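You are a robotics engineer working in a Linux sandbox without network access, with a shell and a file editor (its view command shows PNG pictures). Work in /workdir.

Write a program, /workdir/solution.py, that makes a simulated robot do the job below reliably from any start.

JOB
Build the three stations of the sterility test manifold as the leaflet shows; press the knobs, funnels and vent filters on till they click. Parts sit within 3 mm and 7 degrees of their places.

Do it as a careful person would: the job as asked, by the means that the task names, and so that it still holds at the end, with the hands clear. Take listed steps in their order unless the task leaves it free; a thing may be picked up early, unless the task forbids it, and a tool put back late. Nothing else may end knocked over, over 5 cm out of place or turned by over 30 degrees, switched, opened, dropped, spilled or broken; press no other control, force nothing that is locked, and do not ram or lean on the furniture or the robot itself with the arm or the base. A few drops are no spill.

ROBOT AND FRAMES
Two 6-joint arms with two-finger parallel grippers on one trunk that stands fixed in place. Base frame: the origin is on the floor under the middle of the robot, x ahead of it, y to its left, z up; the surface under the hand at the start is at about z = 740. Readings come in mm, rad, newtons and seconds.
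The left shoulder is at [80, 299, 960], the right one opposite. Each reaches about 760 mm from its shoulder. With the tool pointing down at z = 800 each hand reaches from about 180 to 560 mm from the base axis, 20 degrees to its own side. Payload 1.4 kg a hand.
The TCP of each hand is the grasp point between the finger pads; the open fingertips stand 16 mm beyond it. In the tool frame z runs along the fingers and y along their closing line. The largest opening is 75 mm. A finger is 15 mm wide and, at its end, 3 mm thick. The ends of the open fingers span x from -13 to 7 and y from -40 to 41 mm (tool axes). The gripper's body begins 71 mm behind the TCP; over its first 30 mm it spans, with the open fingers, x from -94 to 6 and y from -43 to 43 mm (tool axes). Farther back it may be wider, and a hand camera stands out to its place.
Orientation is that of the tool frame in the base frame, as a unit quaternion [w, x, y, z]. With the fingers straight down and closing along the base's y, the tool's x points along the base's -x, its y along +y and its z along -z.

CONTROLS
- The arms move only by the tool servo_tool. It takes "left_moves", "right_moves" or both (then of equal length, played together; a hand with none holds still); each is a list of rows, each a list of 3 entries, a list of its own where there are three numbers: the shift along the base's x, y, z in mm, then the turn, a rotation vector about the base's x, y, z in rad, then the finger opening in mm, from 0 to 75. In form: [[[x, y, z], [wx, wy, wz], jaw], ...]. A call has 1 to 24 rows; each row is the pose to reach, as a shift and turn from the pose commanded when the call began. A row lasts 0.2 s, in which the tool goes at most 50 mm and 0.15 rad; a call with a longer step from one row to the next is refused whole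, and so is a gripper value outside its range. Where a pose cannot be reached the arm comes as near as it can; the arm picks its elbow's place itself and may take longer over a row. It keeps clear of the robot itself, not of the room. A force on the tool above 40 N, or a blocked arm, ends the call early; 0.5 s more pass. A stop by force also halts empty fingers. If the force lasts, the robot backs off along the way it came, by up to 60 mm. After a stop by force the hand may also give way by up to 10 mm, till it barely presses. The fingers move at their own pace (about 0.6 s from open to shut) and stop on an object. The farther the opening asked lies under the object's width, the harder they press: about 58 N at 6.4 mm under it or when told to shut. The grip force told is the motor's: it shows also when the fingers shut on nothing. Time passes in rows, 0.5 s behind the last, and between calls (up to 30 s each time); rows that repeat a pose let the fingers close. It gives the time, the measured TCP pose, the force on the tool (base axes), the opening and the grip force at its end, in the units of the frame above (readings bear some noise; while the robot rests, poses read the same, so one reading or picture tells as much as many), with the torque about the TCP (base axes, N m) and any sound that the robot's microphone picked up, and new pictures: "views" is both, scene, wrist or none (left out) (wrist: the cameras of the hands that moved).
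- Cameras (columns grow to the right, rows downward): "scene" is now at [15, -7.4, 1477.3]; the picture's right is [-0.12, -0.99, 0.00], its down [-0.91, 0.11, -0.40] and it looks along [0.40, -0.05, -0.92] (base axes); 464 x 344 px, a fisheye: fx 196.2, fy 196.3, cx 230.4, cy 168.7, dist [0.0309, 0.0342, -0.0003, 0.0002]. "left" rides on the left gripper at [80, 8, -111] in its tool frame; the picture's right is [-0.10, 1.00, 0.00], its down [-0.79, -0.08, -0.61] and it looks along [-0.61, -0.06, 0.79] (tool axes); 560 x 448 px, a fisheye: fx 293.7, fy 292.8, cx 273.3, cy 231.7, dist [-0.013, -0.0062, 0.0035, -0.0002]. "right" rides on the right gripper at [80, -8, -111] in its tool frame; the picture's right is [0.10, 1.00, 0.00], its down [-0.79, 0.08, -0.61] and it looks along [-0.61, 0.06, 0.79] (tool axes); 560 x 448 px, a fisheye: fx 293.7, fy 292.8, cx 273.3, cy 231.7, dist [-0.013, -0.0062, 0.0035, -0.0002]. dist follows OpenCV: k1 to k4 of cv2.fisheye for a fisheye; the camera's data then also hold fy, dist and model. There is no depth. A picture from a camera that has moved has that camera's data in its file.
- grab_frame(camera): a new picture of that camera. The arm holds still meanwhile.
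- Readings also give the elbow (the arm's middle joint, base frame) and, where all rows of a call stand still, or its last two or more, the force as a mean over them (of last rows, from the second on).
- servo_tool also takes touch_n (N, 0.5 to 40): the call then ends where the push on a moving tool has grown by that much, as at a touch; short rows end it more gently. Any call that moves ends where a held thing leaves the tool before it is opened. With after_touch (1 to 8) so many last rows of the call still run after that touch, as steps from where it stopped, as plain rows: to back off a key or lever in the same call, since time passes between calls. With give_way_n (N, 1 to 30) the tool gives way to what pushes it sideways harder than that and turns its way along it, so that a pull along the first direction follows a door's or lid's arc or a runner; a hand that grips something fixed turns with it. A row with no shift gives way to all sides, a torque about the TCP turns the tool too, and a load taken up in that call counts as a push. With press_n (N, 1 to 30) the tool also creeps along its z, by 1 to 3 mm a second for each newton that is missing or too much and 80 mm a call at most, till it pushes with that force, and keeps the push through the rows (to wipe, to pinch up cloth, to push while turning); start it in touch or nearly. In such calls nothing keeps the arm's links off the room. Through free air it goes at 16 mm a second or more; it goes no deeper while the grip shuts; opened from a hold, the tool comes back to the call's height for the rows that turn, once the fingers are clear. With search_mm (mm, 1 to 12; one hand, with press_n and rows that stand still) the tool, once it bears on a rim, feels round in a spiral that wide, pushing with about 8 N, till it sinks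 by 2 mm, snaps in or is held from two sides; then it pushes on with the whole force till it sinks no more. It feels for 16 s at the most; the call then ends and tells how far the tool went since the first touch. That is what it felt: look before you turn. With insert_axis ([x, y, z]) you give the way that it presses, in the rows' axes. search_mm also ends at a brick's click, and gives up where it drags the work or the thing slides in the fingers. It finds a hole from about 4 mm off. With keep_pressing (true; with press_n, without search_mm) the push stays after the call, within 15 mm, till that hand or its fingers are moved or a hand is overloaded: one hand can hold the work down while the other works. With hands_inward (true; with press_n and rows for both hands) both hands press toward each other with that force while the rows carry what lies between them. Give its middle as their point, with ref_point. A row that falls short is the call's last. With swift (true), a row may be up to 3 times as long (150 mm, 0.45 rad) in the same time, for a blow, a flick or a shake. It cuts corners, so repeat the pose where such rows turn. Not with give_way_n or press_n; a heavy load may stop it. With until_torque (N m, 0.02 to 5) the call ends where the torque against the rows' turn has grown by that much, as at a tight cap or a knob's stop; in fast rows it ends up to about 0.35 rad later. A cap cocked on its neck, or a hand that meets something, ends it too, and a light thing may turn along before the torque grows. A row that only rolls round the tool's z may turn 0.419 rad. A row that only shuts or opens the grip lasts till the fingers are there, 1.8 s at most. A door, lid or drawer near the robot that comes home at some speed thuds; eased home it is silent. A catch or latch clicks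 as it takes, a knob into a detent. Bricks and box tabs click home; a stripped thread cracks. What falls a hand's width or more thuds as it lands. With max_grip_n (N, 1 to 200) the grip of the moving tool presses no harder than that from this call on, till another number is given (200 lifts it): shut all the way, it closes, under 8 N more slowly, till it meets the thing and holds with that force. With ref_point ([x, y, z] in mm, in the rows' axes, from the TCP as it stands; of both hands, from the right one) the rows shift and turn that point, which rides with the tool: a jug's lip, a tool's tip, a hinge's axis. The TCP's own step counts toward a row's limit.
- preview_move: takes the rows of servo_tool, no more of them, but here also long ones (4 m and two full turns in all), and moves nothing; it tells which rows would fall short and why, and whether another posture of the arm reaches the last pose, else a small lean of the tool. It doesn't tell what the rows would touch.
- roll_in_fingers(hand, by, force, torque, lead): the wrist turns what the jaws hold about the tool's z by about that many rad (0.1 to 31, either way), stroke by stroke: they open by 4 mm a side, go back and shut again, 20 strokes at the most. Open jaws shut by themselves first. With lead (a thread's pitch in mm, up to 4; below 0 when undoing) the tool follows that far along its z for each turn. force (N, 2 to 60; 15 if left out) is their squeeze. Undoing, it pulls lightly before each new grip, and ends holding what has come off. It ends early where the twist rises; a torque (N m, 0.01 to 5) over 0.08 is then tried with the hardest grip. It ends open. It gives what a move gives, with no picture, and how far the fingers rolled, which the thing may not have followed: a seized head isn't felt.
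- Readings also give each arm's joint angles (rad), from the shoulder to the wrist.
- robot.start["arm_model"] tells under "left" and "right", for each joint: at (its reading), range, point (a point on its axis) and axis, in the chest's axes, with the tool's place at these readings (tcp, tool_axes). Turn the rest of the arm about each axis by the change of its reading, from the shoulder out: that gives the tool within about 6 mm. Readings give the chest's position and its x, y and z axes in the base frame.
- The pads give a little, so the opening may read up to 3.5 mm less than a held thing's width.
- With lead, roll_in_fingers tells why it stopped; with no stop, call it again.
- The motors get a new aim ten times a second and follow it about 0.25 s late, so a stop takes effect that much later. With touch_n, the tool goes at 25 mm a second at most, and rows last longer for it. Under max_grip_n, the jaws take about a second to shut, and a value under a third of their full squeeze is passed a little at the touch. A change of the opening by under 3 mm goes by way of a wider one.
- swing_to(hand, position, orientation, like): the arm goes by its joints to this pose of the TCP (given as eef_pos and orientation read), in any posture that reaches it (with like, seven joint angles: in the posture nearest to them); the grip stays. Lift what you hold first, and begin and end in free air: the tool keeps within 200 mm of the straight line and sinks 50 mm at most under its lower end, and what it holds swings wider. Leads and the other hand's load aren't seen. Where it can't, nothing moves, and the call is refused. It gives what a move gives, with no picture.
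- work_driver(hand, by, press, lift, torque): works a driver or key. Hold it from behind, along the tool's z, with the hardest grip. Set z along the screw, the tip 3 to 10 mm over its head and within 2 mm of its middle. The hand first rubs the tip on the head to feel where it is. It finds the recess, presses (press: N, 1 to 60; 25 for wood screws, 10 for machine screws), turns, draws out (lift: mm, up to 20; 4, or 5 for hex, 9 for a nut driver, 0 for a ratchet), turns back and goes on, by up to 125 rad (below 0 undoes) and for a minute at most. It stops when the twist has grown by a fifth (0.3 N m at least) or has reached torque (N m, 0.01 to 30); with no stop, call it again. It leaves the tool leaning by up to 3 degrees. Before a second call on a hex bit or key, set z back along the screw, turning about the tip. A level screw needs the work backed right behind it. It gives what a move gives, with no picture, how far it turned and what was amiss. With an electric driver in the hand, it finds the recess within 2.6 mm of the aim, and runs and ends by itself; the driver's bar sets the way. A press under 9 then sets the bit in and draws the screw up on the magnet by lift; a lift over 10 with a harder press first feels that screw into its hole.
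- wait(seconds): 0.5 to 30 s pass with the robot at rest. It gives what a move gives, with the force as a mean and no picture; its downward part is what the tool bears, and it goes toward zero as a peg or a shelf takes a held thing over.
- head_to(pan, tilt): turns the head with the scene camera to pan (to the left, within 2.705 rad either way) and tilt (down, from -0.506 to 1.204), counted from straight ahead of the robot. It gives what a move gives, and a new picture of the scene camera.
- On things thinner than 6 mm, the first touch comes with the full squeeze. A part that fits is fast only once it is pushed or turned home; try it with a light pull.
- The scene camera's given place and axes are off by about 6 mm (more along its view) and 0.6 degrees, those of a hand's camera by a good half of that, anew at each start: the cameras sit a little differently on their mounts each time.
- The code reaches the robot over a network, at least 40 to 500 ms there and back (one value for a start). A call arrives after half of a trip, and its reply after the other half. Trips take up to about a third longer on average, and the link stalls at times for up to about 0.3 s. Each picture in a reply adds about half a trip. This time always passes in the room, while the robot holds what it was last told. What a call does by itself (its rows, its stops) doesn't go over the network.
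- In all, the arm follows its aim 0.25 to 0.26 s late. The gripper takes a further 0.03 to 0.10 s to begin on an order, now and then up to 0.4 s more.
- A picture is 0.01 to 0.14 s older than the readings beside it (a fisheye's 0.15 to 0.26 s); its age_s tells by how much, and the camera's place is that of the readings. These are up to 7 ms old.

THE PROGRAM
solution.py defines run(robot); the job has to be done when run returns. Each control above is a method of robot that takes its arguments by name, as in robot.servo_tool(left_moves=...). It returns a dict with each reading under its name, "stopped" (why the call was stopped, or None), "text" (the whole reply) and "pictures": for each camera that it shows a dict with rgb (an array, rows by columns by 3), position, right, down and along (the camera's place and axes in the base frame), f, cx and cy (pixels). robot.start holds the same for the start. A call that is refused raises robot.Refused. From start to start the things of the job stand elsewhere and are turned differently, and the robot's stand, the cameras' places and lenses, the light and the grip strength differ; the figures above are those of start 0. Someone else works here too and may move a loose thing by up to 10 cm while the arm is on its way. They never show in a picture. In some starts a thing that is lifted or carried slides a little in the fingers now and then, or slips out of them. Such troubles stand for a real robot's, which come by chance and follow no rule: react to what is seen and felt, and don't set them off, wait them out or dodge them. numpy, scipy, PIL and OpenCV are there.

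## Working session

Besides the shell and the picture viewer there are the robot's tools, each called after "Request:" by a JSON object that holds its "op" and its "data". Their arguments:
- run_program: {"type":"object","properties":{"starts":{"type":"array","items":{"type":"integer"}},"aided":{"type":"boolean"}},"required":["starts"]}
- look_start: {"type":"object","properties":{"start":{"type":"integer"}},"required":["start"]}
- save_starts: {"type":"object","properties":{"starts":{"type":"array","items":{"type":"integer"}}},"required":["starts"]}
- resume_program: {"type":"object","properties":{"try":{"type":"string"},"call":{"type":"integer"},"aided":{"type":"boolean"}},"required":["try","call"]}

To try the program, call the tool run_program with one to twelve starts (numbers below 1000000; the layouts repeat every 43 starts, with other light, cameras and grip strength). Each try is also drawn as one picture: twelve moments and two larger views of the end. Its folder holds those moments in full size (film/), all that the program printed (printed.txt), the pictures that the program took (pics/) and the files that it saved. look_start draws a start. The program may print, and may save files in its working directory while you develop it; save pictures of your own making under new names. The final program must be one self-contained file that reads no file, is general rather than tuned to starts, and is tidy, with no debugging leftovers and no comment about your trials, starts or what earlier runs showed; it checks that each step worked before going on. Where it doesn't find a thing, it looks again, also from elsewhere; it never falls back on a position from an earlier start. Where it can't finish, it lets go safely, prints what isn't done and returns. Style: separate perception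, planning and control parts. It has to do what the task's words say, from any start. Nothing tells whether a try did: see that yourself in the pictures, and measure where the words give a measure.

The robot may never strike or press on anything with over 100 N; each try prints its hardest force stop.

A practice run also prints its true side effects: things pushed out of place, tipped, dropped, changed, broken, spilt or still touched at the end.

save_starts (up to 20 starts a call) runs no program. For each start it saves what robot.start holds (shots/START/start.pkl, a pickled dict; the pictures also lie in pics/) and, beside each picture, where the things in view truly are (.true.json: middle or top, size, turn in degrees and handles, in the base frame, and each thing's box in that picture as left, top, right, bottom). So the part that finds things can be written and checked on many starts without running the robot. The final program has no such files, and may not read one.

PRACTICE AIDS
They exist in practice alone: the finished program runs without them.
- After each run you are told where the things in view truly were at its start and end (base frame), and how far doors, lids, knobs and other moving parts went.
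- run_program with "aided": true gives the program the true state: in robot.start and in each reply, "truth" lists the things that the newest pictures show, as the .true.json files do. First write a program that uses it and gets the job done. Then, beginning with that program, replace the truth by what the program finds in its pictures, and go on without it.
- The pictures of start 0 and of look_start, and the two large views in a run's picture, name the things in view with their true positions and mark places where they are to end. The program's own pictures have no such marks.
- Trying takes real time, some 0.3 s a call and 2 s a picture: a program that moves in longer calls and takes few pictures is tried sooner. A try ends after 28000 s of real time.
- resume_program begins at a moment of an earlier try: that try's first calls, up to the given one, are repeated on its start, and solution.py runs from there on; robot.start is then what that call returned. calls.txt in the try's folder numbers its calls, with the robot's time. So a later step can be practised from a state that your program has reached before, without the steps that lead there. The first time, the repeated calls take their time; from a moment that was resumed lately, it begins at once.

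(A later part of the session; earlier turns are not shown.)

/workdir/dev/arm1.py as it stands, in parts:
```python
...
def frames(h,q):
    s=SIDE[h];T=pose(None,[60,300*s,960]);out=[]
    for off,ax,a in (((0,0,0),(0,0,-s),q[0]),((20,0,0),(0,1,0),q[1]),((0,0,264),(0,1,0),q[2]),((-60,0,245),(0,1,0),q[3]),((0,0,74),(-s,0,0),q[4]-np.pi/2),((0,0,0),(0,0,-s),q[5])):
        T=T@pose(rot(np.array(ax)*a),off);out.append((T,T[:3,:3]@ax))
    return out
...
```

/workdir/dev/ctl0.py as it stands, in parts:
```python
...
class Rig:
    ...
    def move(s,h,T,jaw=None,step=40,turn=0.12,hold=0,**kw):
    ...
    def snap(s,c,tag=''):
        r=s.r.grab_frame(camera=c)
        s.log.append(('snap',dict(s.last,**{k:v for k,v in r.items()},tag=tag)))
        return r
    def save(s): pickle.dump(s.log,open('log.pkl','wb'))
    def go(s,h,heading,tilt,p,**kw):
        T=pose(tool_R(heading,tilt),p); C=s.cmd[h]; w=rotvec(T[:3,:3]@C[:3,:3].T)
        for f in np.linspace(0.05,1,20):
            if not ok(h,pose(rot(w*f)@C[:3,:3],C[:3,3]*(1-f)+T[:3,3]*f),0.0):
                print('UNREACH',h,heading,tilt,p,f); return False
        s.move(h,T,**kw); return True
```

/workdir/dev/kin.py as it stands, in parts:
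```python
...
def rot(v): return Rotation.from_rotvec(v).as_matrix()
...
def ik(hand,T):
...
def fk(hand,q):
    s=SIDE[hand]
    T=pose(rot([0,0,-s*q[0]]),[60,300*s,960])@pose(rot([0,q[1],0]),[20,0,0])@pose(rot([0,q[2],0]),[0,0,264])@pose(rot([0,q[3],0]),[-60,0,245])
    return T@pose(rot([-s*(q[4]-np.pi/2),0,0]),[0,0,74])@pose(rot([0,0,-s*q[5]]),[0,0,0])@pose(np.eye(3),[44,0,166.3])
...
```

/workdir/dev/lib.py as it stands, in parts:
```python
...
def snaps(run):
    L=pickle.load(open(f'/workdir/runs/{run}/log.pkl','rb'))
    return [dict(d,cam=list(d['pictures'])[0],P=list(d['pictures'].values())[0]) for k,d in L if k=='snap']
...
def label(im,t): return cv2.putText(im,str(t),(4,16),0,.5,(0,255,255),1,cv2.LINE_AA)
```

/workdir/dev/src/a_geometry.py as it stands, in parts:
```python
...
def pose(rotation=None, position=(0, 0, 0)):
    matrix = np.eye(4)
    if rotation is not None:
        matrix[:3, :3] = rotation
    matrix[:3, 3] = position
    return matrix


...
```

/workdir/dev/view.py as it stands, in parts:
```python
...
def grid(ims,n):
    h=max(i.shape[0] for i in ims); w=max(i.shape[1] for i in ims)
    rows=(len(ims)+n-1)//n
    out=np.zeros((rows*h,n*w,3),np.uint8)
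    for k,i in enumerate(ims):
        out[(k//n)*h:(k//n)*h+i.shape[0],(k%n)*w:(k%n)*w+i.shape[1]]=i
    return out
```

```bash
cd /workdir; cat dev/kin.py dev/ctl0.py dev/arm1.py; cat solution.py
```

```text
import numpy as np
from scipy.spatial.transform import Rotation
SIDE={'left':1.0,'right':-1.0}
UP=np.array([0,0,1.])
def rot(v): return Rotation.from_rotvec(v).as_matrix()
def rotvec(R): return Rotation.from_matrix(R).as_rotvec()
def unit(v): v=np.asarray(v,float); return v/np.linalg.norm(v)
def pose(R,p):
    T=np.eye(4);T[:3,:3]=R;T[:3,3]=p;return T
def inv(T): return pose(T[:3,:3].T,-T[:3,:3].T@T[:3,3])
DOWN=np.diag([-1.,1,-1])
LIM=np.array([[-2.58,2.58],[-1.536,2.059],[0.035,3.054],[-1.536,1.536],[0.035,3.107],[-2.059,2.059]])
def ik(hand,T):
    s=SIDE[hand]
    x,z=T[:3,0],T[:3,2]
    w=T[:3,3]-166.3*z-44*x-np.array([60,300*s,960.])
    yaw=np.arctan2(w[1],w[0])
    Y=rot([0,0,-yaw]);w=Y@w;R=Y@T[:3,:3];z=R[:,2]
    pitch=np.arctan2(z[0],z[2])%(2*np.pi)
    swing=np.arcsin(np.clip(z[1],-1,1))
    r,h=w[0]-74*np.sin(pitch)-20,w[2]-74*np.cos(pitch)
    L1,L2=264.,np.hypot(245,60)
    c=(r*r+h*h-L1*L1-L2*L2)/(2*L1*L2)
    if abs(c)>1: return None
    b=np.arccos(c)
    q2=np.arctan2(r,h)-np.arctan2(L2*np.sin(b),L1+L2*c)
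    q3=b+np.arctan2(60,245)
    R0=rot([0,pitch-np.pi,0])@rot([swing,0,0])@DOWN
    M=R0.T@R
    roll=np.arctan2(M[1,0],M[0,0])
    return np.array([-s*yaw,q2,q3,pitch-q2-q3,np.pi/2+s*swing,-s*roll])
def fk(hand,q):
    s=SIDE[hand]
    T=pose(rot([0,0,-s*q[0]]),[60,300*s,960])@pose(rot([0,q[1],0]),[20,0,0])@pose(rot([0,q[2],0]),[0,0,264])@pose(rot([0,q[3],0]),[-60,0,245])
    return T@pose(rot([-s*(q[4]-np.pi/2),0,0]),[0,0,74])@pose(rot([0,0,-s*q[5]]),[0,0,0])@pose(np.eye(3),[44,0,166.3])
def read_pose(d,h):
    o=d[h+'_orientation'];return pose(Rotation.from_quat([*o[1:],o[0]]).as_matrix(),d[h+'_eef_pos'])
def ok(hand,T,m=0.03):
    q=ik(hand,T)
    return q is not None and (q>LIM[:,0]+m).all() and (q<LIM[:,1]-m).all() and q[2]>0.24+0.25
if __name__=='__main__':
    import pickle
    np.set_printoptions(precision=3,suppress=True,linewidth=200)
    d=pickle.load(open('/workdir/shots/17/start.pkl','rb'))
    for h in SIDE:
        T=read_pose(d,h);q=ik(h,T);print(q,d[h+'_joint angles'],np.abs(fk(h,q)-T).max())
        q=np.array([.3,.5,1.2,.4,1.0,.7]);print(ik(h,fk(h,q)))
    for z in (760,810,860,910,960):
      for roll in (0,60,90,115):
        out=[]
        for tilt in (-30,-20,-10,0,10,20,30,40,50,60,70,80):
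            rs=[r for r in range(50,900,5) if ok('left',pose(rot([0,-np.radians(tilt),0])@DOWN@rot([0,0,np.radians(roll)]),[60+r,300,z]))]
            out.append(f'{tilt}:{min(rs)}-{max(rs)}' if rs else f'{tilt}:-')
        print(z,roll,' '.join(out))
import numpy as np, pickle, os, time
from kin import *
def tool_R(heading,tilt): return rot([0,0,np.radians(heading)])@rot([0,-np.radians(tilt),0])@DOWN
class Rig:
    def __init__(s,robot):
        s.r=robot; s.last=robot.start
        s.cmd={h:read_pose(robot.start,h) for h in SIDE}
        s.jaw={h:75. for h in SIDE}
        s.log=[('start',robot.start)]
    def move(s,h,T,jaw=None,step=40,turn=0.12,hold=0,**kw):
        if jaw is not None: s.jaw[h]=jaw
        while True:
            C=s.cmd[h]; d=T[:3,3]-C[:3,3]; w=rotvec(T[:3,:3]@C[:3,:3].T)
            n=max(1,int(np.ceil(max(np.linalg.norm(d)/step,np.linalg.norm(w)/turn))))
            m=min(n,24-hold)
            rows=[[list(map(float,d*k/n)),list(map(float,w*k/n)),float(s.jaw[h])] for k in range(1,m+1)]
            rows+=[rows[-1]]*hold
            s.last=s.r.servo_tool(**{h+'_moves':rows},**kw)
            s.cmd[h]=pose(rot(w*m/n)@C[:3,:3],C[:3,3]+d*m/n)
            M=read_pose(s.last,h)
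            print(h,'t',s.last['t'],'cmd',s.cmd[h][:3,3].round(1),'err',(M[:3,3]-s.cmd[h][:3,3]).round(1),np.degrees(rotvec(M[:3,:3]@s.cmd[h][:3,:3].T)).round(1),'F',s.last[h+'_ft_force'],'w',s.last[h+'_grip_width'],s.last['stopped'])
            s.log.append(('move',dict(s.last,cmd=s.cmd[h],hand=h)))
            if m==n or s.last['stopped']: return s.last
    def snap(s,c,tag=''):
        r=s.r.grab_frame(camera=c)
        s.log.append(('snap',dict(s.last,**{k:v for k,v in r.items()},tag=tag)))
        return r
    def save(s): pickle.dump(s.log,open('log.pkl','wb'))
    def go(s,h,heading,tilt,p,**kw):
        T=pose(tool_R(heading,tilt),p); C=s.cmd[h]; w=rotvec(T[:3,:3]@C[:3,:3].T)
        for f in np.linspace(0.05,1,20):
            if not ok(h,pose(rot(w*f)@C[:3,:3],C[:3,3]*(1-f)+T[:3,3]*f),0.0):
                print('UNREACH',h,heading,tilt,p,f); return False
        s.move(h,T,**kw); return True
from lib import *
import kin
from scipy.optimize import least_squares
D=pickle.load(open('ba4.pkl','rb'))
def frames(h,q):
    s=SIDE[h];T=pose(None,[60,300*s,960]);out=[]
    for off,ax,a in (((0,0,0),(0,0,-s),q[0]),((20,0,0),(0,1,0),q[1]),((0,0,264),(0,1,0),q[2]),((-60,0,245),(0,1,0),q[3]),((0,0,74),(-s,0,0),q[4]-np.pi/2),((0,0,0),(0,0,-s),q[5])):
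        T=T@pose(rot(np.array(ax)*a),off);out.append((T,T[:3,:3]@ax))
    return out
def torques(h,q):
    F=frames(h,q);tau=np.zeros(6)
    for k,m,c in ((1,1.3,(0,0,132)),(2,0.9,(-50,0,125)),(3,0.45,(0,0,55)),(4,0.4,(0,0,10)),(5,0.7,(0,0,80))):
        p=apply(F[k][0],c)
        for j in range(k+1): tau[j]+=F[j][1]@np.cross(p-F[j][0][:3,3],[0,0,-9.81e-3*m])
    return tau
def mount(h):
    s=SIDE[h];z=unit([-.609,-.06*s,.791]);x=unit([-.098*s,.995,0]);x=unit(x-z*(x@z))
    return pose(np.c_[x,np.cross(z,x),z],[80.4,8.2*s,-111.1])
if __name__=='__main__':
  for run in sorted({d['run'] for d in D}):
    for h in SIDE:
        E=[d for d in D if d['run']==run and d['hand']==h]
        for k,d in enumerate(E):
            d['tool2']=d['given']@inv(inv(E[0]['tool'])@E[0]['given'])
            d['q']=kin.ik(h,d['tool']);d['tau']=torques(h,d['q']);d['W']=np.linalg.inv(np.linalg.cholesky(d['cov']*2+spread(.5,.15*DEG)))
        M=np.array([twist_between(mount(h),inv(d['tool'])@d['given']) for d in E])*[1,1,1,57.3,57.3,57.3]
        sig=np.r_[[.04]*6,[3]*3,[.006]*3,.003,.003,.02,.03,.01,.005]
        def res(x,raw=False):
            x=x*sig;out=[]
            for d in E:
                q=d['q']+x[:6];q[1:5]+=x[12:16]*d['tau'][1:5]
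                C=kin.fk(h,q)@nudged(mount(h),x[6:12]);c=d['man'][:3,3]+[0,0,40]
                O=turned(d['cam'],rot([0,0,x[17]]),c);O[:3,3]=c+(O[:3,3]-c)*(1+x[16])
                e=twist_between(C,O);out.append(e if raw else d['W']@e)
            return np.array(out) if raw else np.r_[np.ravel(out),x/sig]
        r=least_squares(res,np.zeros(len(sig)),loss='soft_l1');x=r.x*sig;e=res(r.x,True)*[1,1,1,57.3,57.3,57.3]
        print(run,h,len(E),'off',x[:6]/DEG,'he',x[6:9],x[9:12]/DEG,'sag',x[12:16]*1e3,'sc',(x[16]*100).round(2),'\n      res',1.48*np.median(np.abs(e),0),'given mount',M.mean(0),M.std(0))
        if run=='006_start4' and h=='left':
            for d,ee in zip(E,e): print('   ',d['tag'],ee,d['q'],d['tau'][1:])
import sys,os; sys.path.insert(0,'/workdir/dev')
from ctl0 import *
def run(robot):
    g=Rig(robot); t0=time.time(); print('wall',t0)
    m=[t for t in robot.start['truth'] if t['name']=='filter manifold'][0]
    c=np.array(m['centre']); rng=np.random.default_rng(int(c[0]))
    try:
        if c[0]==510:
            for hd,tl in ((0,0),(0,30),(60,0),(-60,20),(-100,0)):
                for y in (420,150):
                    for z in (760,800,850,900):
                        C=g.cmd['left'];R=tool_R(hd,tl);w=list(rotvec(R@C[:3,:3].T))
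                        r=robot.preview_move(left_moves=[[list(np.array([x,y,z])-C[:3,3]),w,75] for x in [400]+list(range(300,80,-10))])
                        print('PV',hd,tl,y,z,r['text'][:260].replace('\n',' '))
        for h in SIDE:
            n=0;home=g.cmd[h].copy()
            o='left' if h=='right' else 'right'
            g.go(o,0,10,[330,400*SIDE[o],960])
            az=np.degrees(np.arctan2(c[1]-300*SIDE[h],c[0]-60))
            while n<11:
                hd=az+rng.uniform(-75,75);tl=rng.uniform(0,45);back=rng.uniform(0,70) if n%2==0 else rng.uniform(80,250)
                p=c+[-back*np.cos(np.radians(hd)),-back*np.sin(np.radians(hd)),rng.uniform(100,190)]
                T=pose(tool_R(hd,tl),p)
                if (T@[90,0,-120,1])[0]<170 or p[1]*SIDE[h]<-100: continue
                if n==10: hd,tl,p=az,30,c+[0,0,75]
                if g.go(h,hd,tl,p,hold=1,jaw=[75,0,24,55,39,75,10,65,75,75,75][n]): g.snap(h,'rand');n+=1
                elif n==10: break
            T=g.cmd[h].copy()
            for d in ([0,3,0],[0,6,0],[0,3,0],[0,0,0],[0,0,-5],[0,0,-10],[0,0,-5]):
                T2=T.copy();T2[:3,3]+=rot([0,0,np.radians(az)])@d
                g.move(h,T2,hold=1);g.snap(h,'step')
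        print('wall',time.time())
    finally: g.save()
```

```bash
cd /workdir/dev; cat arm2.py ba3.py f2.py p0.py t1.py lay.py view.py
```

```text
import os; os.environ['OPENBLAS_NUM_THREADS']='1'
from arm1 import *
from scipy.optimize import minimize
from scipy.linalg import block_diag
import sys
def feats(h,q):
    F=frames(h,q);T=kin.fk(h,q);C=T@mount(h);c=C[:3,3];R=T[:3,:3]
    hinge=lambda a,p:np.r_[np.cross(a,c-p),a];slide=lambda a:np.r_[a,0,0,0]
    J=np.array([hinge(a,f[:3,3]) for f,a in F])*DEG;tau=torques(h,q);G={};I=np.eye(3)
    for j in range(6): G[f'off{j}']=J[j:j+1]
    for j in range(1,5): G[f'sag{j}']=J[j:j+1]*tau[j]/[0,10,5,.6,.3][j]
    G['toolrot']=[hinge(a,T[:3,3])*DEG for a in R.T];G['baserot@tcp']=[hinge(a,T[:3,3])*DEG for a in I]
    G['he']=[slide(a) for a in R.T];G['herot']=[hinge(a,c)*DEG for a in R.T]
    G['base']=[slide(a) for a in I];G['basetilt']=[hinge(a,F[0][0][:3,3])*DEG for a in I[:2]]
    G['links']=[slide(F[k][0][:3,2]) for k in (1,2,3)]
    G['twist']=[hinge(F[k][0][:3,a],F[k][0][:3,3])*DEG for k in (0,1,2,3,4) for a in range(3)]
    dq=q-[0,.5,1.5,.8,1.57,0];G['gain012']=(J*dq[:,None])[:3];G['gain345']=(J*dq[:,None])[3:]
    G['sin2_012']=np.r_[(J*np.sin(2*q)[:,None])[:3],(J*np.cos(2*q)[:,None])[:3]]
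    G['sin2_345']=np.r_[(J*np.sin(2*q)[:,None])[3:],(J*np.cos(2*q)[:,None])[3:]]
    return C,J,G,hinge
sets=[];P6=pickle.load(open('ba6.pkl','rb'))
for run in sorted({d['run'] for d in D}):
    for h in SIDE:
        E=[d for d in D if d['run']==run and d['hand']==h];y=[];GG={};NN={}
        for d in E:
            q=kin.ik(h,d['given']@inv(mount(h)));C,J,G,hinge=feats(h,q);y.append(twist_between(C,P6.get((run,d['i']),d['cam']) if len(sys.argv)>1 else d['cam']))
            if d['tag']=='step' and len(sys.argv)>1: y.pop();continue
            m=d['man'][:3,3]+[0,0,40];G['scale%']=[np.r_[(C[:3,3]-m)*.01,0,0,0]];G['manyaw']=[hinge(UP,m)*DEG]
            for k,g in G.items(): GG.setdefault(k,[]).append(np.array(g).T)
            for j in range(6): NN.setdefault(f'n{j}',[]).append(np.outer(J[j],J[j]))
            NN.setdefault('meas',[]).append(d['cov']);NN.setdefault('npos',[]).append(spread(1,0))
        K={k:np.vstack(g)@np.vstack(g).T for k,g in GG.items()};K.update({k:block_diag(*n) for k,n in NN.items()})
        sets.append((np.ravel(y),np.array(list(K.values()))));keys=list(K)
def nll(l):
    t=0;g=0*l;s=np.exp(2*l)
    for y,K in sets:
        A=np.tensordot(s,K,1);Ai=np.linalg.inv(A);a=Ai@y;t+=.5*(y@a+np.linalg.slogdet(A)[1]);g+=s*np.tensordot(K,Ai-np.outer(a,a),2)
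    return t,g
r=minimize(nll,np.full(len(keys),-.5),jac=True,method='L-BFGS-B',bounds=[(-5,3)]*len(keys))
print(r.fun,dict(zip(keys,np.exp(r.x).round(2).tolist())))
for y,K in sets:
    Ai=np.linalg.inv(np.tensordot(np.exp(2*r.x),K,1));a=Ai@y
    e=np.array([np.linalg.solve(Ai[k:k+6,k:k+6],a[k:k+6]) for k in range(0,len(y),6)])*[1,1,1,57.3,57.3,57.3]
    print('LOO',np.sqrt((e**2).mean(0)),'mean',y.reshape(-1,6).mean(0)*[1,1,1,57.3,57.3,57.3])
from devba import *
import kin
S=snaps('005_start0')
names='s yl ys zl zs zb yf yb rl rs hl hs cl cs hx bev'.split()
x0=np.array([86.2,10.6,-47.9,52,45,27.5,43,-65,15,11.6,8.4,6,1.5,1.5,125.,1.2])
def man(x):
    s,yl,ys,zl,zs,zb,yf,yb,rl,rs,hl,hs,cl,cs,hx,bev=x
    rings=[];tubes=[]
    for k in (-1,0,1):
        for y,z,r,h,c in ((yl,zl,rl,hl,cl),(ys,zs,rs,hs,cs)):
            rings+=[(k*s,y,z,r),(k*s,y,zb,r),(k*s,y,z,h+c),(k*s,y,z-c,h)]
            tubes+=[(k*s,y,zb,z,r,h+c)]
    lines=[]
    for z,b in ((0,0),(zb-bev,0),(zb,bev)):
        c=[(hx-b,yf-b),(-hx+b,yf-b),(-hx+b,yb+b),(hx-b,yb+b)]
        lines+=[((*c[i],z),(*c[i-1],z)) for i in range(4)]
    return Shape(rings,tubes,lines,[box_hull((-hx,yb,0),(hx,yf,zb-bev)),box_hull((-hx+bev,yb+bev,0),(hx-bev,yf-bev,zb))],2.5)
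M=pose(rot([0,0,np.radians(81)]),[462,12,740])
if __name__=='__main__':
    B=Body(man(x0),M);items=[]
    for i in [2,3,4,5,6,7,8,9,10,11,12,15,17,18,19,20,21,22,23,24,25,26,27,28,31,32]:
        v=View(S[i]['P']);t=time.time()
        f=Fit(v,spread(9,2.2*DEG),[v],[B]).search()
        print(i,S[i]['cam'],round(f.score,2),f.count,twist_between(f.prior,v.pose)*[1,1,1,57.3,57.3,57.3],np.sqrt(np.diag(f.covariance))*[1,1,1,57.3,57.3,57.3],round(time.time()-t,2))
        if f.score>.42: items.append(dict(i=i,view=v,body=B,free='view',sigma=[20,20,20,.1,.1,.1]))
    xs=np.full(len(x0),1.);xs[[3,6,14]]=.01
    x,sd=shape_ba(items,man,x0,xs,(1.2,1,1,1,1,.7,.7,.7,.7,.5,.5,.5,.5,.5))
    print(dict(zip(names,x.round(2).tolist())))
    pickle.dump({it['i']:it['view'].pose for it in items},open('ba3.pkl','wb'))
import os; os.environ['OPENBLAS_NUM_THREADS']='1'
from lib import *
from arm1 import mount
names='ztip xtip ttip t1 t2 xf x0 x1 zr xr zc zb rack zrack'.split()
x0=np.array([15.5,2,2.5,7,23.5,6,-11.5,-43,-61,-30,-70,-50,-34,-65.])
def hand_shape(x,h,w):
    ztip,xtip,ttip,t1,t2,xf,xa,xb,zr,xr,zc,zb,rack,zrack=x;L=[]
    for s in (-1,1):
        P=lambda x,t,z:(x,s*SIDE[h]*(w/2+t),z)
        L+=[(P(xf,t1*.2+ttip*.8,10),P(xf,t1,-10)),(P(xf,t1,-10),P(xf,t2,zb))]+[(P(xtip,0,ztip),P(xtip,2.5,ztip))]*3
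        if w>36: L+=[(P(xa,0,8),P(xb,0,-38))]
        if w>60:
            z=zr if s<0 else zc
            L+=[(P(xf,t2,z),P(-25,t2,z)),(P(xf,t2,zb),P(xf,t2,z))]
            if s>0: L+=[(P(xf,-30,zrack),P(xf,-14,zrack))]
    return Shape(lines=L,spacing=1.0)
G=[]
for s in range(30):
    d=pickle.load(open(f'../shots/{s}/start.pkl','rb'))
    for h in SIDE: G.append((h,[(View(d['pictures'][h]),75.)],s))
for run in ['006_start2','006_start4','006_start7','006_start16']:
    S=snaps(run)
    for h in SIDE: G.append((h,[(View(s['P']),s[h+'_grip_width']) for s in S if s['cam']==h and s['tag']=='rand'],run))
for h,vs,_ in G:
    v,w=vs[0];v.pose=mount(h);Fit(v,spread(3,.3*DEG),[v],[Body(hand_shape(x0,h,w),pose())]).search()
    for u,_ in vs: u.pose=v.pose
x=x0+np.random.default_rng(0).uniform(.002,.01,len(x0));n=len(x)
for blur in (3,3,2,2,2,1.5,1.5,1,1,1,1,.7,.7,.7,.7,.7):
    HH=np.eye(n)/9;gg=(x0-x)/9;back=[];sc=[]
    for h,vs,_ in G:
        H=np.zeros((n+6,n+6));g=np.zeros(n+6);K=np.linalg.inv(spread(3,.3*DEG));H[n:,n:]=K;g[n:]=K@twist_between(vs[0][0].pose,mount(h))
        for v,w in vs:
            o=Outline(v,Body(hand_shape(x,h,w),pose()));o.find_edges(3*blur);m,ww=o.misses(blur);J=o.slopes(v.eye)
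            A=np.c_[np.array([((hand_shape(x+1e-5*e,h,w).points[o.index]-o.local)*J[:,:3]).sum(1)/1e-5 for e in np.eye(n)]).T,-J]
            H+=A.T*ww@A/blur**2/2;g+=A.T*ww@m/blur**2/2;sc.append(ww.mean())
        Ci=np.linalg.inv(H[n:,n:]);HH+=H[:n,:n]-H[:n,n:]@Ci@H[n:,:n];gg+=g[:n]-H[:n,n:]@Ci@g[n:];back.append((Ci,H[n:,:n],g[n:]))
    dx=np.linalg.solve(HH,gg);x+=dx
    for (h,vs,_),(Ci,B,g) in zip(G,back):
        p=nudged(vs[0][0].pose,Ci@(g-B@dx))
        for v,_ in vs: v.pose=p
print(np.mean(sc),np.min(sc),dict(zip(names,x.round(2).tolist())))
T=np.array([twist_between(mount(h),vs[0][0].pose)*[1,1,1,57.3,57.3,57.3] for h,vs,_ in G])
print(T[:60:2].mean(0),T[1:60:2].mean(0),T[:60].std(0))
for k,s in enumerate((2,4,7,16)):
    for j in (0,1): print(s,T[60+2*k+j],T[2*s+j])
cv2.imwrite('../v/a.png',grid([draw(G[k][1][j][0],[Body(hand_shape(x,G[k][0],G[k][1][j][1]),pose())],2,False)[340:800,140:980] for k,j in ((60,0),(61,4))],2))
import os; os.environ['OPENBLAS_NUM_THREADS']='1'
from devba import *
DEF={
'valve knob':(dict(R=12,rs=5.6,z0=15,c=1.5,H=31),lambda R,rs,z0,c,H:([(H,R-c),(H-c,R),(z0,R),(0.5,rs-.5)],[(z0,H-c,R,0),(0,z0,rs,0),(H-c,H,R-c,0)])),
'filter base':(dict(R=27.5,rs=8,z0=19,z1=28,r1=24,ri=20.5,zf=33,H=37),lambda R,rs,z0,z1,r1,ri,zf,H:([(H,r1),(H,ri),(zf,ri),(z1,r1),(z1,R),(z0,R),(.5,rs-.5)],[(0,z0,rs,0),(z0,z1,R,0),(z1,zf,r1,0),(zf,H,r1,ri)])),
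'membrane disc':(dict(R=19.5,rw=17,c=1,H=14),lambda R,rw,c,H:([(H,rw),(H-c,R),(0,R)],[(0,H-c,R,0),(H-c,H,rw,0)])),
'funnel lid':(dict(R=27.5,z0=6,z1=14,zb=17,rb=6,rh=3,H=25),lambda R,z0,z1,zb,rb,rh,H:([(z0,R),(z1,R),(zb,rb),(H,rb),(H-.5,rh)],[(0,z0,23.5,0),(z0,z1,R,0),(zb,H,rb,rh)])),
'vent filter':(dict(R=14,z0=8.5,z1=17,rw=11,zt=18,rn=3.3,H=24),lambda R,z0,z1,rw,zt,rn,H:([(z0,R),(z1,R),(zt,rw),(zt,rn),(H,rn)],[(0,z0,2.8,0),(z0,z1,R,0),(zt,H,rn,0)])),
'filter funnel':(dict(R=27.2,ri=24.5,zc=8,rb=27.2,H=68),lambda R,ri,zc,rb,H:([(H,R),(H,ri),(zc,rb),(0,rb)],[(0,zc,rb,ri),(zc,H,R,ri)]))}
if __name__=='__main__':
    D=pickle.load(open('ba4.pkl','rb'));SS={r:snaps(r) for r in {d['run'] for d in D}};ims=[]
    D+=[dict(run='005_start0',i=i,cam=None,tag='') for i in (13,14,29)]
    for name,(p,fn) in DEF.items():
        x0=np.array(list(p.values()),float);make=lambda x:lathe(*fn(*x),1.5);items=[]
        for d in D:
            if d['tag']=='step': continue
            s=SS[d['run']][d['i']];v=View(s['P'])
            if d['cam'] is not None: v.pose=d['cam']
            for t in s['truth']:
                if t['name']!=name or t['tilt']>0 or norm(v.eye-t['centre'])>230: continue
                u=v.project(np.array(t['centre']))
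                if u[1]>190 and 90<u[0]<470 and not (230<u[0]<320 and s[s['cam']+'_grip_width']>70 and u[1]<290): continue
                b=Body(make(x0),pose(None,[*t['centre'][:2],t['foot_top_z'][0]]))
                if not v.covers(u,25): continue
                f=Fit(b,spread(2 if d['cam'] is not None else 7,.01 if d['cam'] is not None else .04),[v],[b]).search()
                if f.score>.3: items.append(dict(view=v,body=b,free='body',sigma=[1,1,1,.005,.005,1e-4],dist=norm(v.eye-t['centre'])))
        xs=np.full(len(x0),2.);xs[-1]=.01
        x,sd=shape_ba(items,make,x0,xs,(2,2,2,1.5,1.5,1.5,1,1,1,1,.7,.7,.7,.7,.7),False)
        print(name,len(items),np.mean([i['score'] for i in items]).round(2),dict(zip(p,x.round(2).tolist())))
        items.sort(key=lambda i:i['dist'])
        ims+=[draw(i['view'],[i['body']],6,crop=1,size=330,gamma=.7) for i in items[:2]]
    cv2.imwrite('../v/a.png',grid(ims,4))
import os; os.environ['OPENBLAS_NUM_THREADS']='1'
from devba import *
D=[d for d in pickle.load(open('ba4.pkl','rb')) if d['run']=='005_start0'];S=snaps('005_start0');V={}
for d in D: V[d['i']]=View(S[d['i']]['P']);V[d['i']].pose=d['cam']
def px(i,p,sc,base): return np.array([559,447])-(np.array(p)/sc-[560*((i-base)%4),448*((i-base)//4)])
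print(V[15].on_level(px(15,[(1799,1668),(1903,1666),(2000,1650),(1886,1521)],.9625,0),760).round().tolist())
print(V[25].on_level(px(25,[(688,1088),(783,1106),(873,1110)],.8625,16),754).round().tolist())
def tri(obs):
    A=0;b=0
    for v,p in obs: r=v.rays(p);P=np.eye(3)-np.outer(r,r);A=A+P;b=b+P@v.eye
    return np.linalg.solve(A,b).round()
print('TL',tri([(V[22],px(22,(1019,409),.8625,16)),(V[9],px(9,(549,952),.9625,0)),(V[25],px(25,(0,0),.8625,16))][:2]),'TR',tri([(V[9],px(9,(826,946),.9625,0)),(V[28],px(28,(228,1265),.8625,16))]),
 'BL',V[2].on_level(px(2,(1174,365),.9625,0),741),'BR',V[17].on_level(px(17,(938,328),.8625,16),741))
def board(pegs):
    def make(x):
        a,b=x[:2];rings=[];tubes=[]
        for k in range(pegs):
            for y in (-1,0,1):
                X,Y,z,r,h=x[2+5*k:7+5*k];rings+=[(X,y*Y,z,r),(X,y*Y,z,h),(X,y*Y,6,r)];tubes+=[(X,y*Y,6,z,r,h)]
        L=[((s*a,-b+12,6),(s*a,b-12,6)) for s in (-1,1)]+[((-a+12,s*b,6),(a-12,s*b,6)) for s in (-1,1)]
        L+=[((p[0],p[1],0),(q[0],q[1],0)) for p,q in L]
        return Shape(rings,tubes,L,[box_hull((-a,-b,0),(a,b,6))],3)
    return make
ims=[]
for c,n,x0,ids in (((416,282),2,[125,118,-77,77,18,10,7,90,77,22,11,8],(12,15,17,20,21,31,32)),((416,-273),1,[125,118,-77,77,14,6,3],(25,26,27,7,6))):
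    items=[]
    for i in ids:
        b=Body(board(n)(np.array(x0,float)),pose(None,[*c,740]));Fit(b,spread([6,6,1],[.003,.003,.01]),[V[i]],[b]).search();items.append(dict(view=V[i],body=b,free='body',sigma=[3,3,1,.005,.005,.005]))
    x,sd=shape_ba(items,board(n),np.array(x0,float),np.full(len(x0),4.),(5,5,5,4,4,3,3,2,2,1.5,1.5,1,1,1,.7,.7,.7));print(x,[it['body'].pose[:3,3].round(1).tolist() for it in items])
    ims.append(draw(items[0]['view'],[items[0]['body']],2,crop=1,size=600))
cv2.imwrite('../v/a.png',grid(ims,2))
import json, pickle, numpy as np, cv2
from view import *
def truth(s):
    out=[]
    for c in ('scene','left','right'):
        for t in json.load(open(f'/workdir/shots/{s}/pics/000_{c}.true.json'))['things']:
            if not any(t['name']==o['name'] and t['centre']==o['centre'] for o in out): out.append(t)
    return out
if __name__=='__main__':
    col={'filter manifold':(128,128,128),'filter base':(255,0,0),'membrane disc':(0,160,0),'funnel lid':(200,0,200),'valve knob':(0,0,0),'filter funnel':(200,200,0),'vent filter':(0,180,255)}
    im=np.full((800,1400,3),255,np.uint8)
    P=lambda x,y:(int(700-y),int(780-x))
    for g in range(-700,701,100): cv2.line(im,P(0,g),P(800,g),(220,220,220)); cv2.putText(im,str(g),P(5,g),0,.4,(0,0,0))
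    for g in range(0,801,100): cv2.line(im,P(g,-700),P(g,700),(220,220,220)); cv2.putText(im,str(g),P(g,690),0,.4,(0,0,0))
    for s in range(30):
        T=truth(s)
        d=pickle.load(open(f'/workdir/shots/{s}/start.pkl','rb'))
        m=[t for t in T if t['name']=='filter manifold']
        print(s,len(T),[(t['centre'],t['yaw'],t['size']) for t in m],d['head pan, tilt'],[(t['name'],t['tilt']) for t in T if t['tilt']>2],d['left_eef_pos'],d['right_eef_pos'])
        for t in T:
            if t['name'] not in col: print(t); continue
            cv2.circle(im,P(*t['centre'][:2]),5,col[t['name']],-1)
    print({(t['name'],tuple(t['size'])) for s in range(30) for t in truth(s)})
    print({k for s in range(30) for t in truth(s) for k in t})
    cv2.imwrite('../v/a.png',im)
import cv2, numpy as np, sys
def up(im,s): return cv2.resize(im,None,fx=s,fy=s,interpolation=cv2.INTER_CUBIC)
def grid(ims,n):
    h=max(i.shape[0] for i in ims); w=max(i.shape[1] for i in ims)
    rows=(len(ims)+n-1)//n
    out=np.zeros((rows*h,n*w,3),np.uint8)
    for k,i in enumerate(ims):
        out[(k//n)*h:(k//n)*h+i.shape[0],(k%n)*w:(k%n)*w+i.shape[1]]=i
    return out
```

View /workdir/start0/pics/000_scene.png

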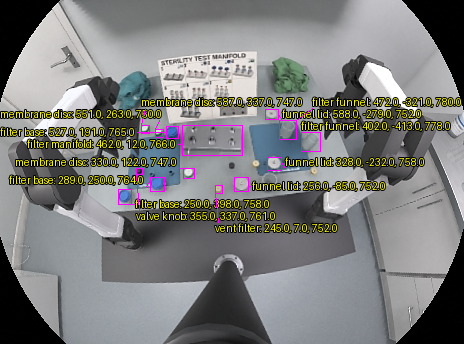

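```bash
cd /workdir; cat dev/devba.py; ls runs/006_start4 runs/006_start4/pics | head -60; ls start0 start0/pics shots/0 shots/0/pics
```

```text
from lib import *
def shape_ba(items,make,x0,xs,blurs=(3,3,2,2,1.5,1.5,1,1,1,.7,.7,.7),verbose=True):
    """items: list of dict(view, body, free='view'|'body', prior sigma(6), others). Shape parameters x shared."""
    x=np.array(x0,float)+np.random.default_rng(1).uniform(.002,.009,len(x0));n=len(x)
    for it in items: it.setdefault('p0',it[it['free']].pose.copy())
    for blur in blurs:
        sh=make(x);dsh=[make(x+1e-4*e) for e in np.eye(n)]
        H=np.zeros((n+6*len(items),)*2);g=np.zeros(len(H));H[:n,:n]=np.diag(1/np.square(xs));g[:n]=(x0-x)/np.square(xs);sc=[];rs=[]
        for j,it in enumerate(items):
            v,b=it['view'],it['body'];b.shape=sh
            o=Outline(v,b,it.get('others',()));o.find_edges(max(3,2.5*blur));m,w=o.misses(blur)
            f=it[it['free']];J=o.slopes(f.pose[:3,3]);rate=J[:,:3]@b.pose[:3,:3]
            if it['free']=='view': J=-J
            eye=apply(inv(b.pose),v.eye)
            Js=np.array([((d.edges(eye)[0][o.index]-o.local)*rate).sum(1)/1e-4 for d in dsh]).T
            A=np.c_[Js,J];ix=np.r_[0:n,n+6*j:n+6*j+6]
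            H[np.ix_(ix,ix)]+=A.T@(A*w[:,None])/blur**2;g[ix]+=A.T@(w*m)/blur**2
            k=ix[n:];s=np.array(it['sigma'],float);H[k,k]+=1/s**2;g[k]+=twist_between(f.pose,it['p0'])/s**2
            sc.append(w.mean());rs.append(np.sqrt((w*m*m).sum()/w.sum()));it['score']=w.mean()
        d=np.linalg.solve(H,g);x+=d[:n]
        for j,it in enumerate(items): f=it[it['free']];f.pose=nudged(f.pose,d[n+6*j:n+6*j+6])
    if verbose: print('score',np.round(sc,2),'rms',np.mean(rs).round(2))
    return x,np.sqrt(np.diag(np.linalg.inv(H))[:n])
runs/006_start4:
calls.txt
film
film.png
log.pkl
pics
printed.txt
solution.py

runs/006_start4/pics:
000_left.json
000_left.png
000_right.json
000_right.png
000_scene.json
000_scene.png
003_left.json
003_left.png
006_left.json
006_left.png
008_left.json
008_left.png
010_left.json
010_left.png
013_left.json
013_left.png
015_left.json
015_left.png
018_left.json
018_left.png
020_left.json
020_left.png
023_left.json
023_left.png
025_left.json
025_left.png
028_left.json
028_left.png
030_left.json
030_left.png
032_left.json
032_left.png
034_left.json
034_left.png
036_left.json
036_left.png
039_left.json
039_left.png
041_left.json
041_left.png
043_left.json
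043_left.png
047_right.json
047_right.png
049_right.json
049_right.png
052_right.json
052_right.png
054_right.json
054_right.png
shots/0:
pics
start.pkl

shots/0/pics:
000_left.json
000_left.png
000_left.true.json
000_right.json
000_right.png
000_right.true.json
000_scene.json
000_scene.png
000_scene.true.json

start0:
pics

start0/pics:
000_left.json
000_left.png
000_right.json
000_right.png
000_scene.json
000_scene.png
```

```bash
cd /workdir/dev; cat > g0.py <<'E'
from lib import *
S=snaps('005_start0')
print([(i,s['cam'],s['tag']) for i,s in enumerate(S)])
ims=[label(np.ascontiguousarray(S[i]['P']['rgb'][::-1,::-1,::-1]),i) for i in (2,3,6,12,13,14,25,29,31)]
cv2.imwrite('../v/a.png',grid(ims,3))
E
python3 g0.py
```

```text
[(0, 'left', ''), (1, 'left', ''), (2, 'left', ''), (3, 'left', ''), (4, 'left', ''), (5, 'left', ''), (6, 'left', ''), (7, 'left', ''), (8, 'left', ''), (9, 'left', ''), (10, 'left', ''), (11, 'left', ''), (12, 'left', ''), (13, 'left', ''), (14, 'left', ''), (15, 'left', ''), (16, 'right', ''), (17, 'right', ''), (18, 'right', ''), (19, 'right', ''), (20, 'right', ''), (21, 'right', ''), (22, 'right', ''), (23, 'right', ''), (24, 'right', ''), (25, 'right', ''), (26, 'right', ''), (27, 'right', ''), (28, 'right', ''), (29, 'right', ''), (30, 'right', ''), (31, 'right', ''), (32, 'right', ''), (33, 'scene', '')]
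```

View /workdir/v/a.png

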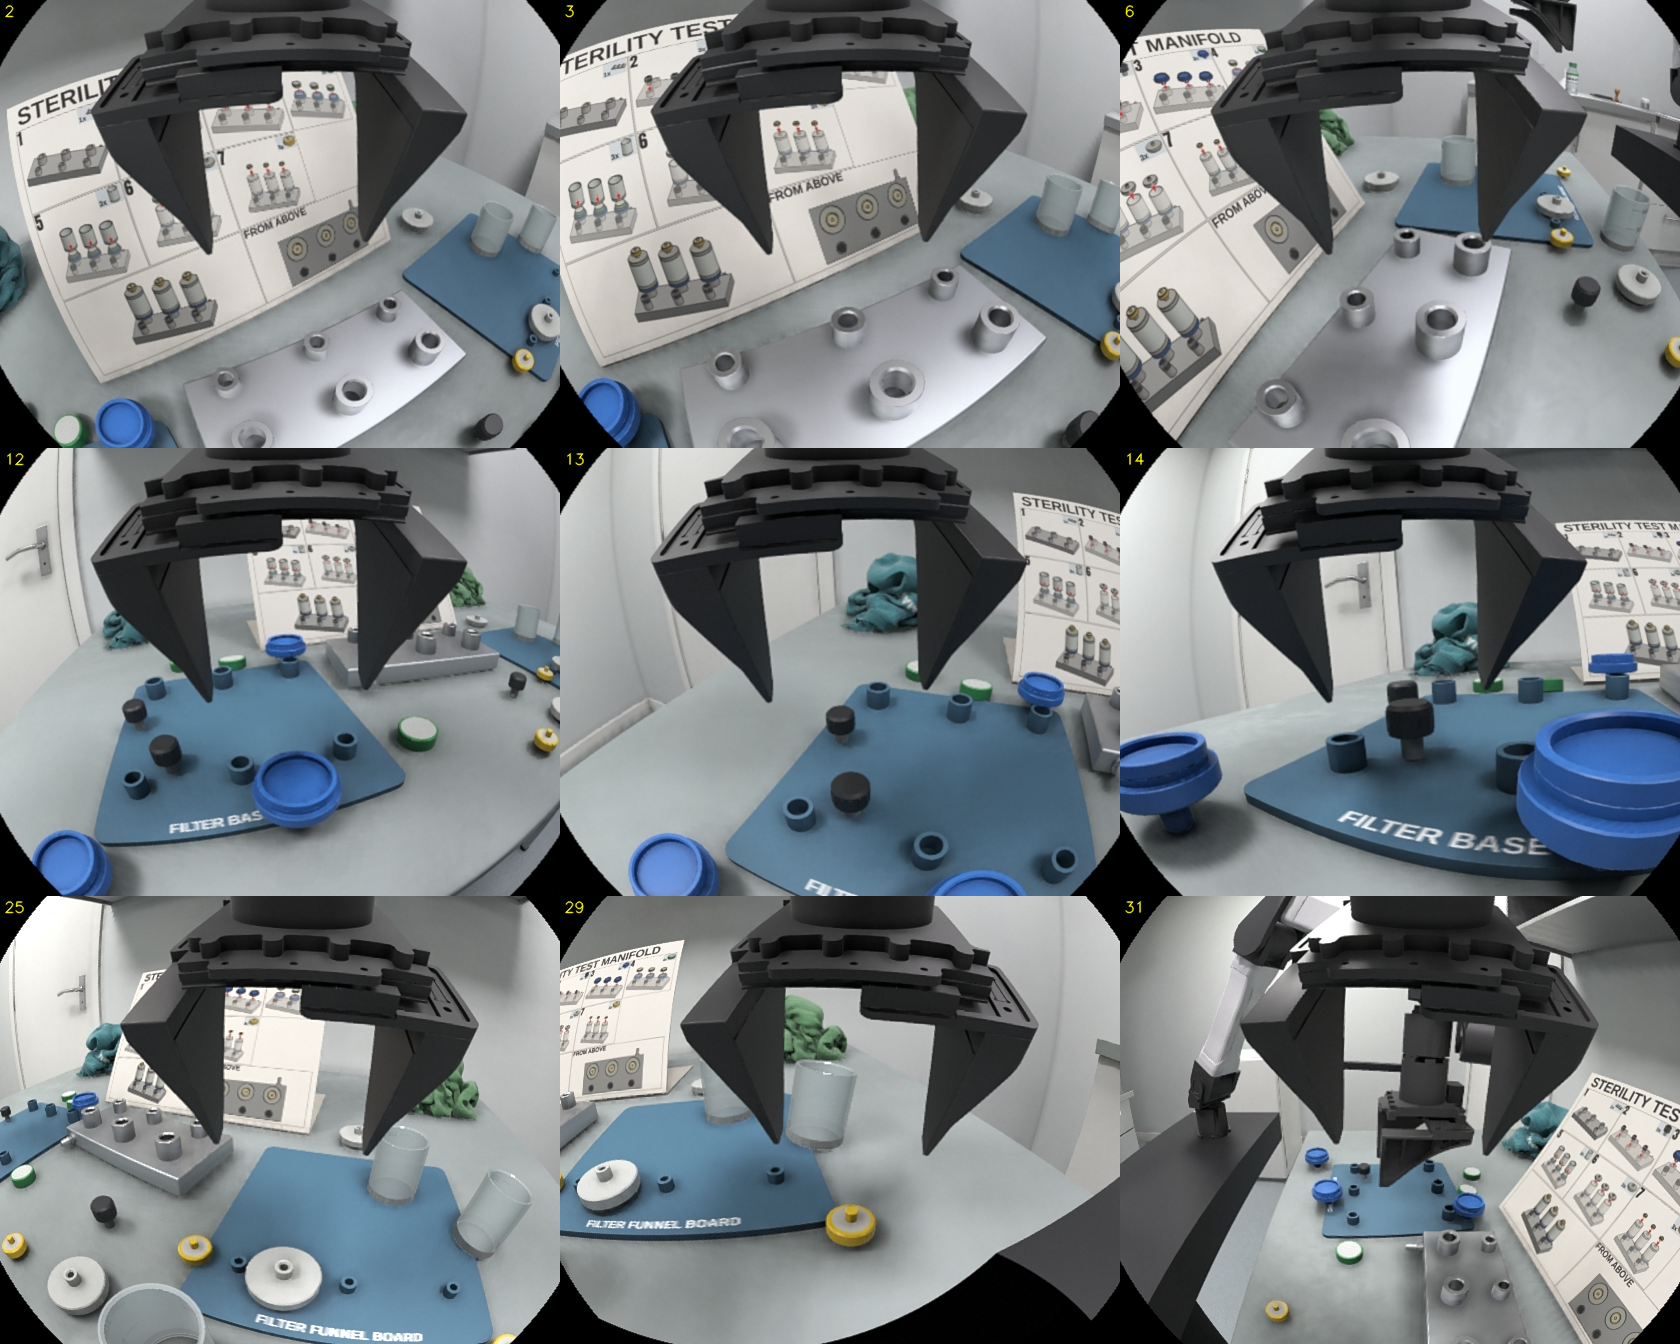

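```bash
cd /workdir/dev; cat > s0.py <<'E'
from arm1 import *
X=[];Y=[]
for run in ['006_start2','006_start4','006_start7','006_start16']:
    L=pickle.load(open(f'/workdir/runs/{run}/log.pkl','rb'))
    bad=set()
    for k,d in L:
        if k!='move': continue
        h=d['hand']
        if any('out of reach' in kk for kk in d): bad.add(h)
        if h in bad: continue
        q=np.delete(d[h+'_joint angles'],2);qc=kin.ik(h,d['cmd']);T=kin.fk(h,q)
        F=frames(h,q);J=np.array([np.r_[np.cross(a,T[:3,3]-f[:3,3])*1e-3,a] for f,a in F])
        w=np.r_[d[h+'_ft_force'],d[h+'_torque']]
        X.append(qc-q);Y.append(J@w)
X=np.array(X);Y=np.array(Y);print(len(X))
for j in range(6):
    A=np.c_[X[:,j],np.ones(len(X))];c=np.linalg.lstsq(A,Y[:,j],rcond=None)[0]
    print(j,c,'res',np.std(Y[:,j]-A@c).round(3),'sd',Y[:,j].std().round(3),'x',np.percentile(X[:,j]*1e3,[2,10,30,50,70,90,98]))
print(d if k=='move' else [d for k,d in L if k=='move'][-1]['text'])
for x,y in list(zip(X,Y))[14:34]: print(x*1e3,y)
E
python3 s0.py
```

```text
152
0 [-26.99  -0.07] res 0.284 sd 0.297 x [-6.49 -4.28 -2.6  -0.87  0.71  3.75  7.07]
1 [11.98  0.04] res 0.484 sd 0.49 x [-9.86 -5.99 -0.68  2.64  5.5  10.94 14.23]
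2 [-25.5    0.17] res 0.922 sd 0.953 x [-19.97 -12.79  -4.54  -1.25   4.26  10.08  18.46]
3 [4.64 0.14] res 0.71 sd 0.711 x [-13.31 -10.76  -6.07  -0.14   3.91   9.16  16.3 ]
4 [1.24 0.01] res 0.111 sd 0.111 x [-8.6  -6.07 -3.2  -0.2   2.24  4.94  7.33]
5 [-7.29 -0.01] res 0.091 sd 0.097 x [-10.27  -6.25  -3.     0.     3.     6.52   8.34]
t: 75.0
left_eef_pos: [330.4, 401.2, 961.0]
left_orientation: [0.089, 0.0, 0.996, 0.001]
left_ft_force: [-0.7, -0.8, 0.4]
left_torque: [0.01, -0.04, 0.01]
left_grip_width: 74.7
left_finger_force: 0.1
left_joint angles: [-0.34, 0.066, 0.0, 1.815, 1.091, 1.513, -0.337]
left_elbow: [96.0, 313.0, 1222.9]
right_eef_pos: [404.0, -50.7, 832.0]
right_orientation: [0.242, -0.298, 0.92, 0.078]
right_ft_force: [-0.5, 1.1, -0.7]
right_torque: [0.01, -0.04, -0.04]
right_grip_width: 75.1
right_finger_force: 0.1
right_joint angles: [0.628, 0.44, 0.0, 1.941, 0.246, 1.573, 0.002]
right_elbow: [166.9, -222.0, 1199.1]
right joints allow a turn about the tool's z of: [2.094, -2.094]
chest position: [-0.0, -0.1, 960.1]
chest axes: [[1.0, 0.0, 0.0], [0.0, 1.0, 0.0], [0.0, 0.0, 1.0]]
head pan, tilt: [-0.354, 1.089]
[ 0.92  2.45  3.6  -7.04 -3.26 -0.29] [0.13 0.95 2.93 2.31 0.02 0.04]
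[ 2.03  2.41  5.67 -7.08 -0.2   2.  ] [-0.49  0.22  0.51  0.37  0.15 -0.06]
[ 0.03  5.68 10.09 -9.78 -2.2   0.  ] [-0.29 -0.47 -0.36 -0.12  0.09 -0.04]
[  0.03   3.25  12.03 -13.29  -2.2    0.  ] [-0.12 -0.26 -0.11  0.02  0.03 -0.02]
[ 0.03 -3.32  3.09 -2.78 -2.2   0.  ] [-0.02  0.45  0.58  0.33 -0.   -0.02]
[ -6.06  -2.33  -7.37   6.45  -4.83 -12.29] [-0.12  0.46  1.82  1.25 -0.02  0.17]
[  4.73  10.82 -15.51  -1.67   7.96  -3.31] [-0.63  0.49  1.21  0.77  0.16 -0.06]
[-4.1   1.4  -7.73  5.24  4.94 -5.82] [ 0.14  0.41  0.94  0.64 -0.13  0.1 ]
[ 6.24  9.53 -9.65  7.58  5.51  3.25] [-0.18  0.25  0.85  0.7   0.03 -0.13]
[-2.59  6.67 -5.14  0.21 -2.83 -5.81] [-0.09  0.12  1.05  1.09  0.03  0.22]
[ 1.7   4.97 -4.57  7.56  3.51  4.41] [-0.41  0.41  0.37  0.16  0.11 -0.07]
[-0.73 -0.55 -5.64  5.71 -5.88 -5.52] [-0.24 -0.22 -0.93 -0.76  0.12  0.06]
[ -1.69  16.38 -20.02   5.57   2.01   0.18] [-0.48  0.39  0.81  0.75  0.12 -0.06]
[ 7.16  3.05 -9.94  7.8  -4.77  7.94] [ 0.05 -0.23 -1.   -0.9  -0.06  0.06]
[-4.18  7.12 -0.06 -7.14  3.95 -4.12] [-0.13 -0.13  0.23  0.27  0.06 -0.03]
[-2.5  -0.63  4.2  -4.92 -7.45 -2.62] [0.06 0.72 1.06 0.68 0.04 0.17]
[ 1.72  5.7  -0.41 -8.3   4.8   7.  ] [ 0.21  0.47  1.1   0.88 -0.08 -0.  ]
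[ 0.71  2.75  4.51 -8.25  2.79  2.19] [-0.4  -0.55 -1.72 -1.41  0.11 -0.14]
[ 0.7   2.87  4.28 -8.12  3.79  0.37] [-0.61 -0.06  0.25  0.27  0.19 -0.08]
[-1.29  2.75  4.51 -6.25  0.79 -3.81] [-0.02 -0.27  0.07  0.21  0.01  0.03]
```

```bash
cd /workdir; cat > solution.py <<'E'
import sys,os; sys.path.insert(0,'/workdir/dev')
from ctl0 import *
def run(robot):
    g=Rig(robot); sys.stdout=open('dbg.txt','w');h='left'
    np.set_printoptions(precision=1,suppress=True,linewidth=200)
    m=[t for t in robot.start['truth'] if t['name']=='filter manifold'][0]
    M=pose(rot([0,0,np.radians(m['yaw'])]),[*m['centre'][:2],740])
    p=(M@[43,-12,28,1])[:3];az=np.degrees(np.arctan2(p[1]-300,p[0]-60))
    def raw(tag,rows,**kw):
        d=robot.servo_tool(left_moves=[[list(r),[0,0,0],0] for r in rows],**kw);g.log.append((tag,d))
        print(tag,d['t'],d['left_eef_pos'],d['left_ft_force'],d.get('left_mean force'),d['stopped'],{k:v for k,v in d.items() if k not in robot.start and 'mean' not in k})
    try:
        g.go('right',0,10,[330,-400,960])
        g.go(h,az,25,p+[0,0,110],jaw=0)
        g.go(h,az,25,p+[0,0,80],jaw=0)
        q0=ik(h,g.cmd[h]);S=np.array([.5,.7,-1,1,1,1])
        for k in list(range(0,16))+list(range(14,-8,-1)):
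            g.move(h,fk(h,q0+S*k*.002));g.log[-1]=('stair',g.log[-1][1])
        d=robot.wait(seconds=5);print('wait',d['left_eef_pos'],g.last['left_eef_pos'])
        g.go(h,az,25,p+[0,0,30])
        for z in (22,18,14,10,6,2,-2,-6,-10,-14,-18,-10,0,10,20,30):
            g.go(h,az,25,p+[0,0,z],hold=2)
            if g.last['stopped']: break
            if z in (22,2,-18): g.snap(h)
        raw('press',[(0,0,0)]*15,press_n=15,insert_axis=[0,0,-1])
        raw('still',[(0,0,0)]*3)
        raw('up',[(0,0,15)]*3)
        raw('press30',[(0,0,0)]*15,press_n=30,insert_axis=[0,0,-1])
        raw('still',[(0,0,0)]*3)
        raw('up',[(0,0,30)]*3)
        raw('touch',[(0,0,-z) for z in range(3,50,3)],touch_n=5)
        raw('still',[(0,0,0)]*3)
        raw('up',[(0,0,30)]*3)
        raw('hard',[(0,0,-z) for z in range(4,90,4)])
        raw('still',[(0,0,0)]*3)
        raw('up',[(0,0,30)]*3)
    except robot.Refused as e: print('REFUSED',e)
    finally: g.save();sys.stdout.close();sys.stdout=sys.__stdout__
E
```

```text
(no output)
```

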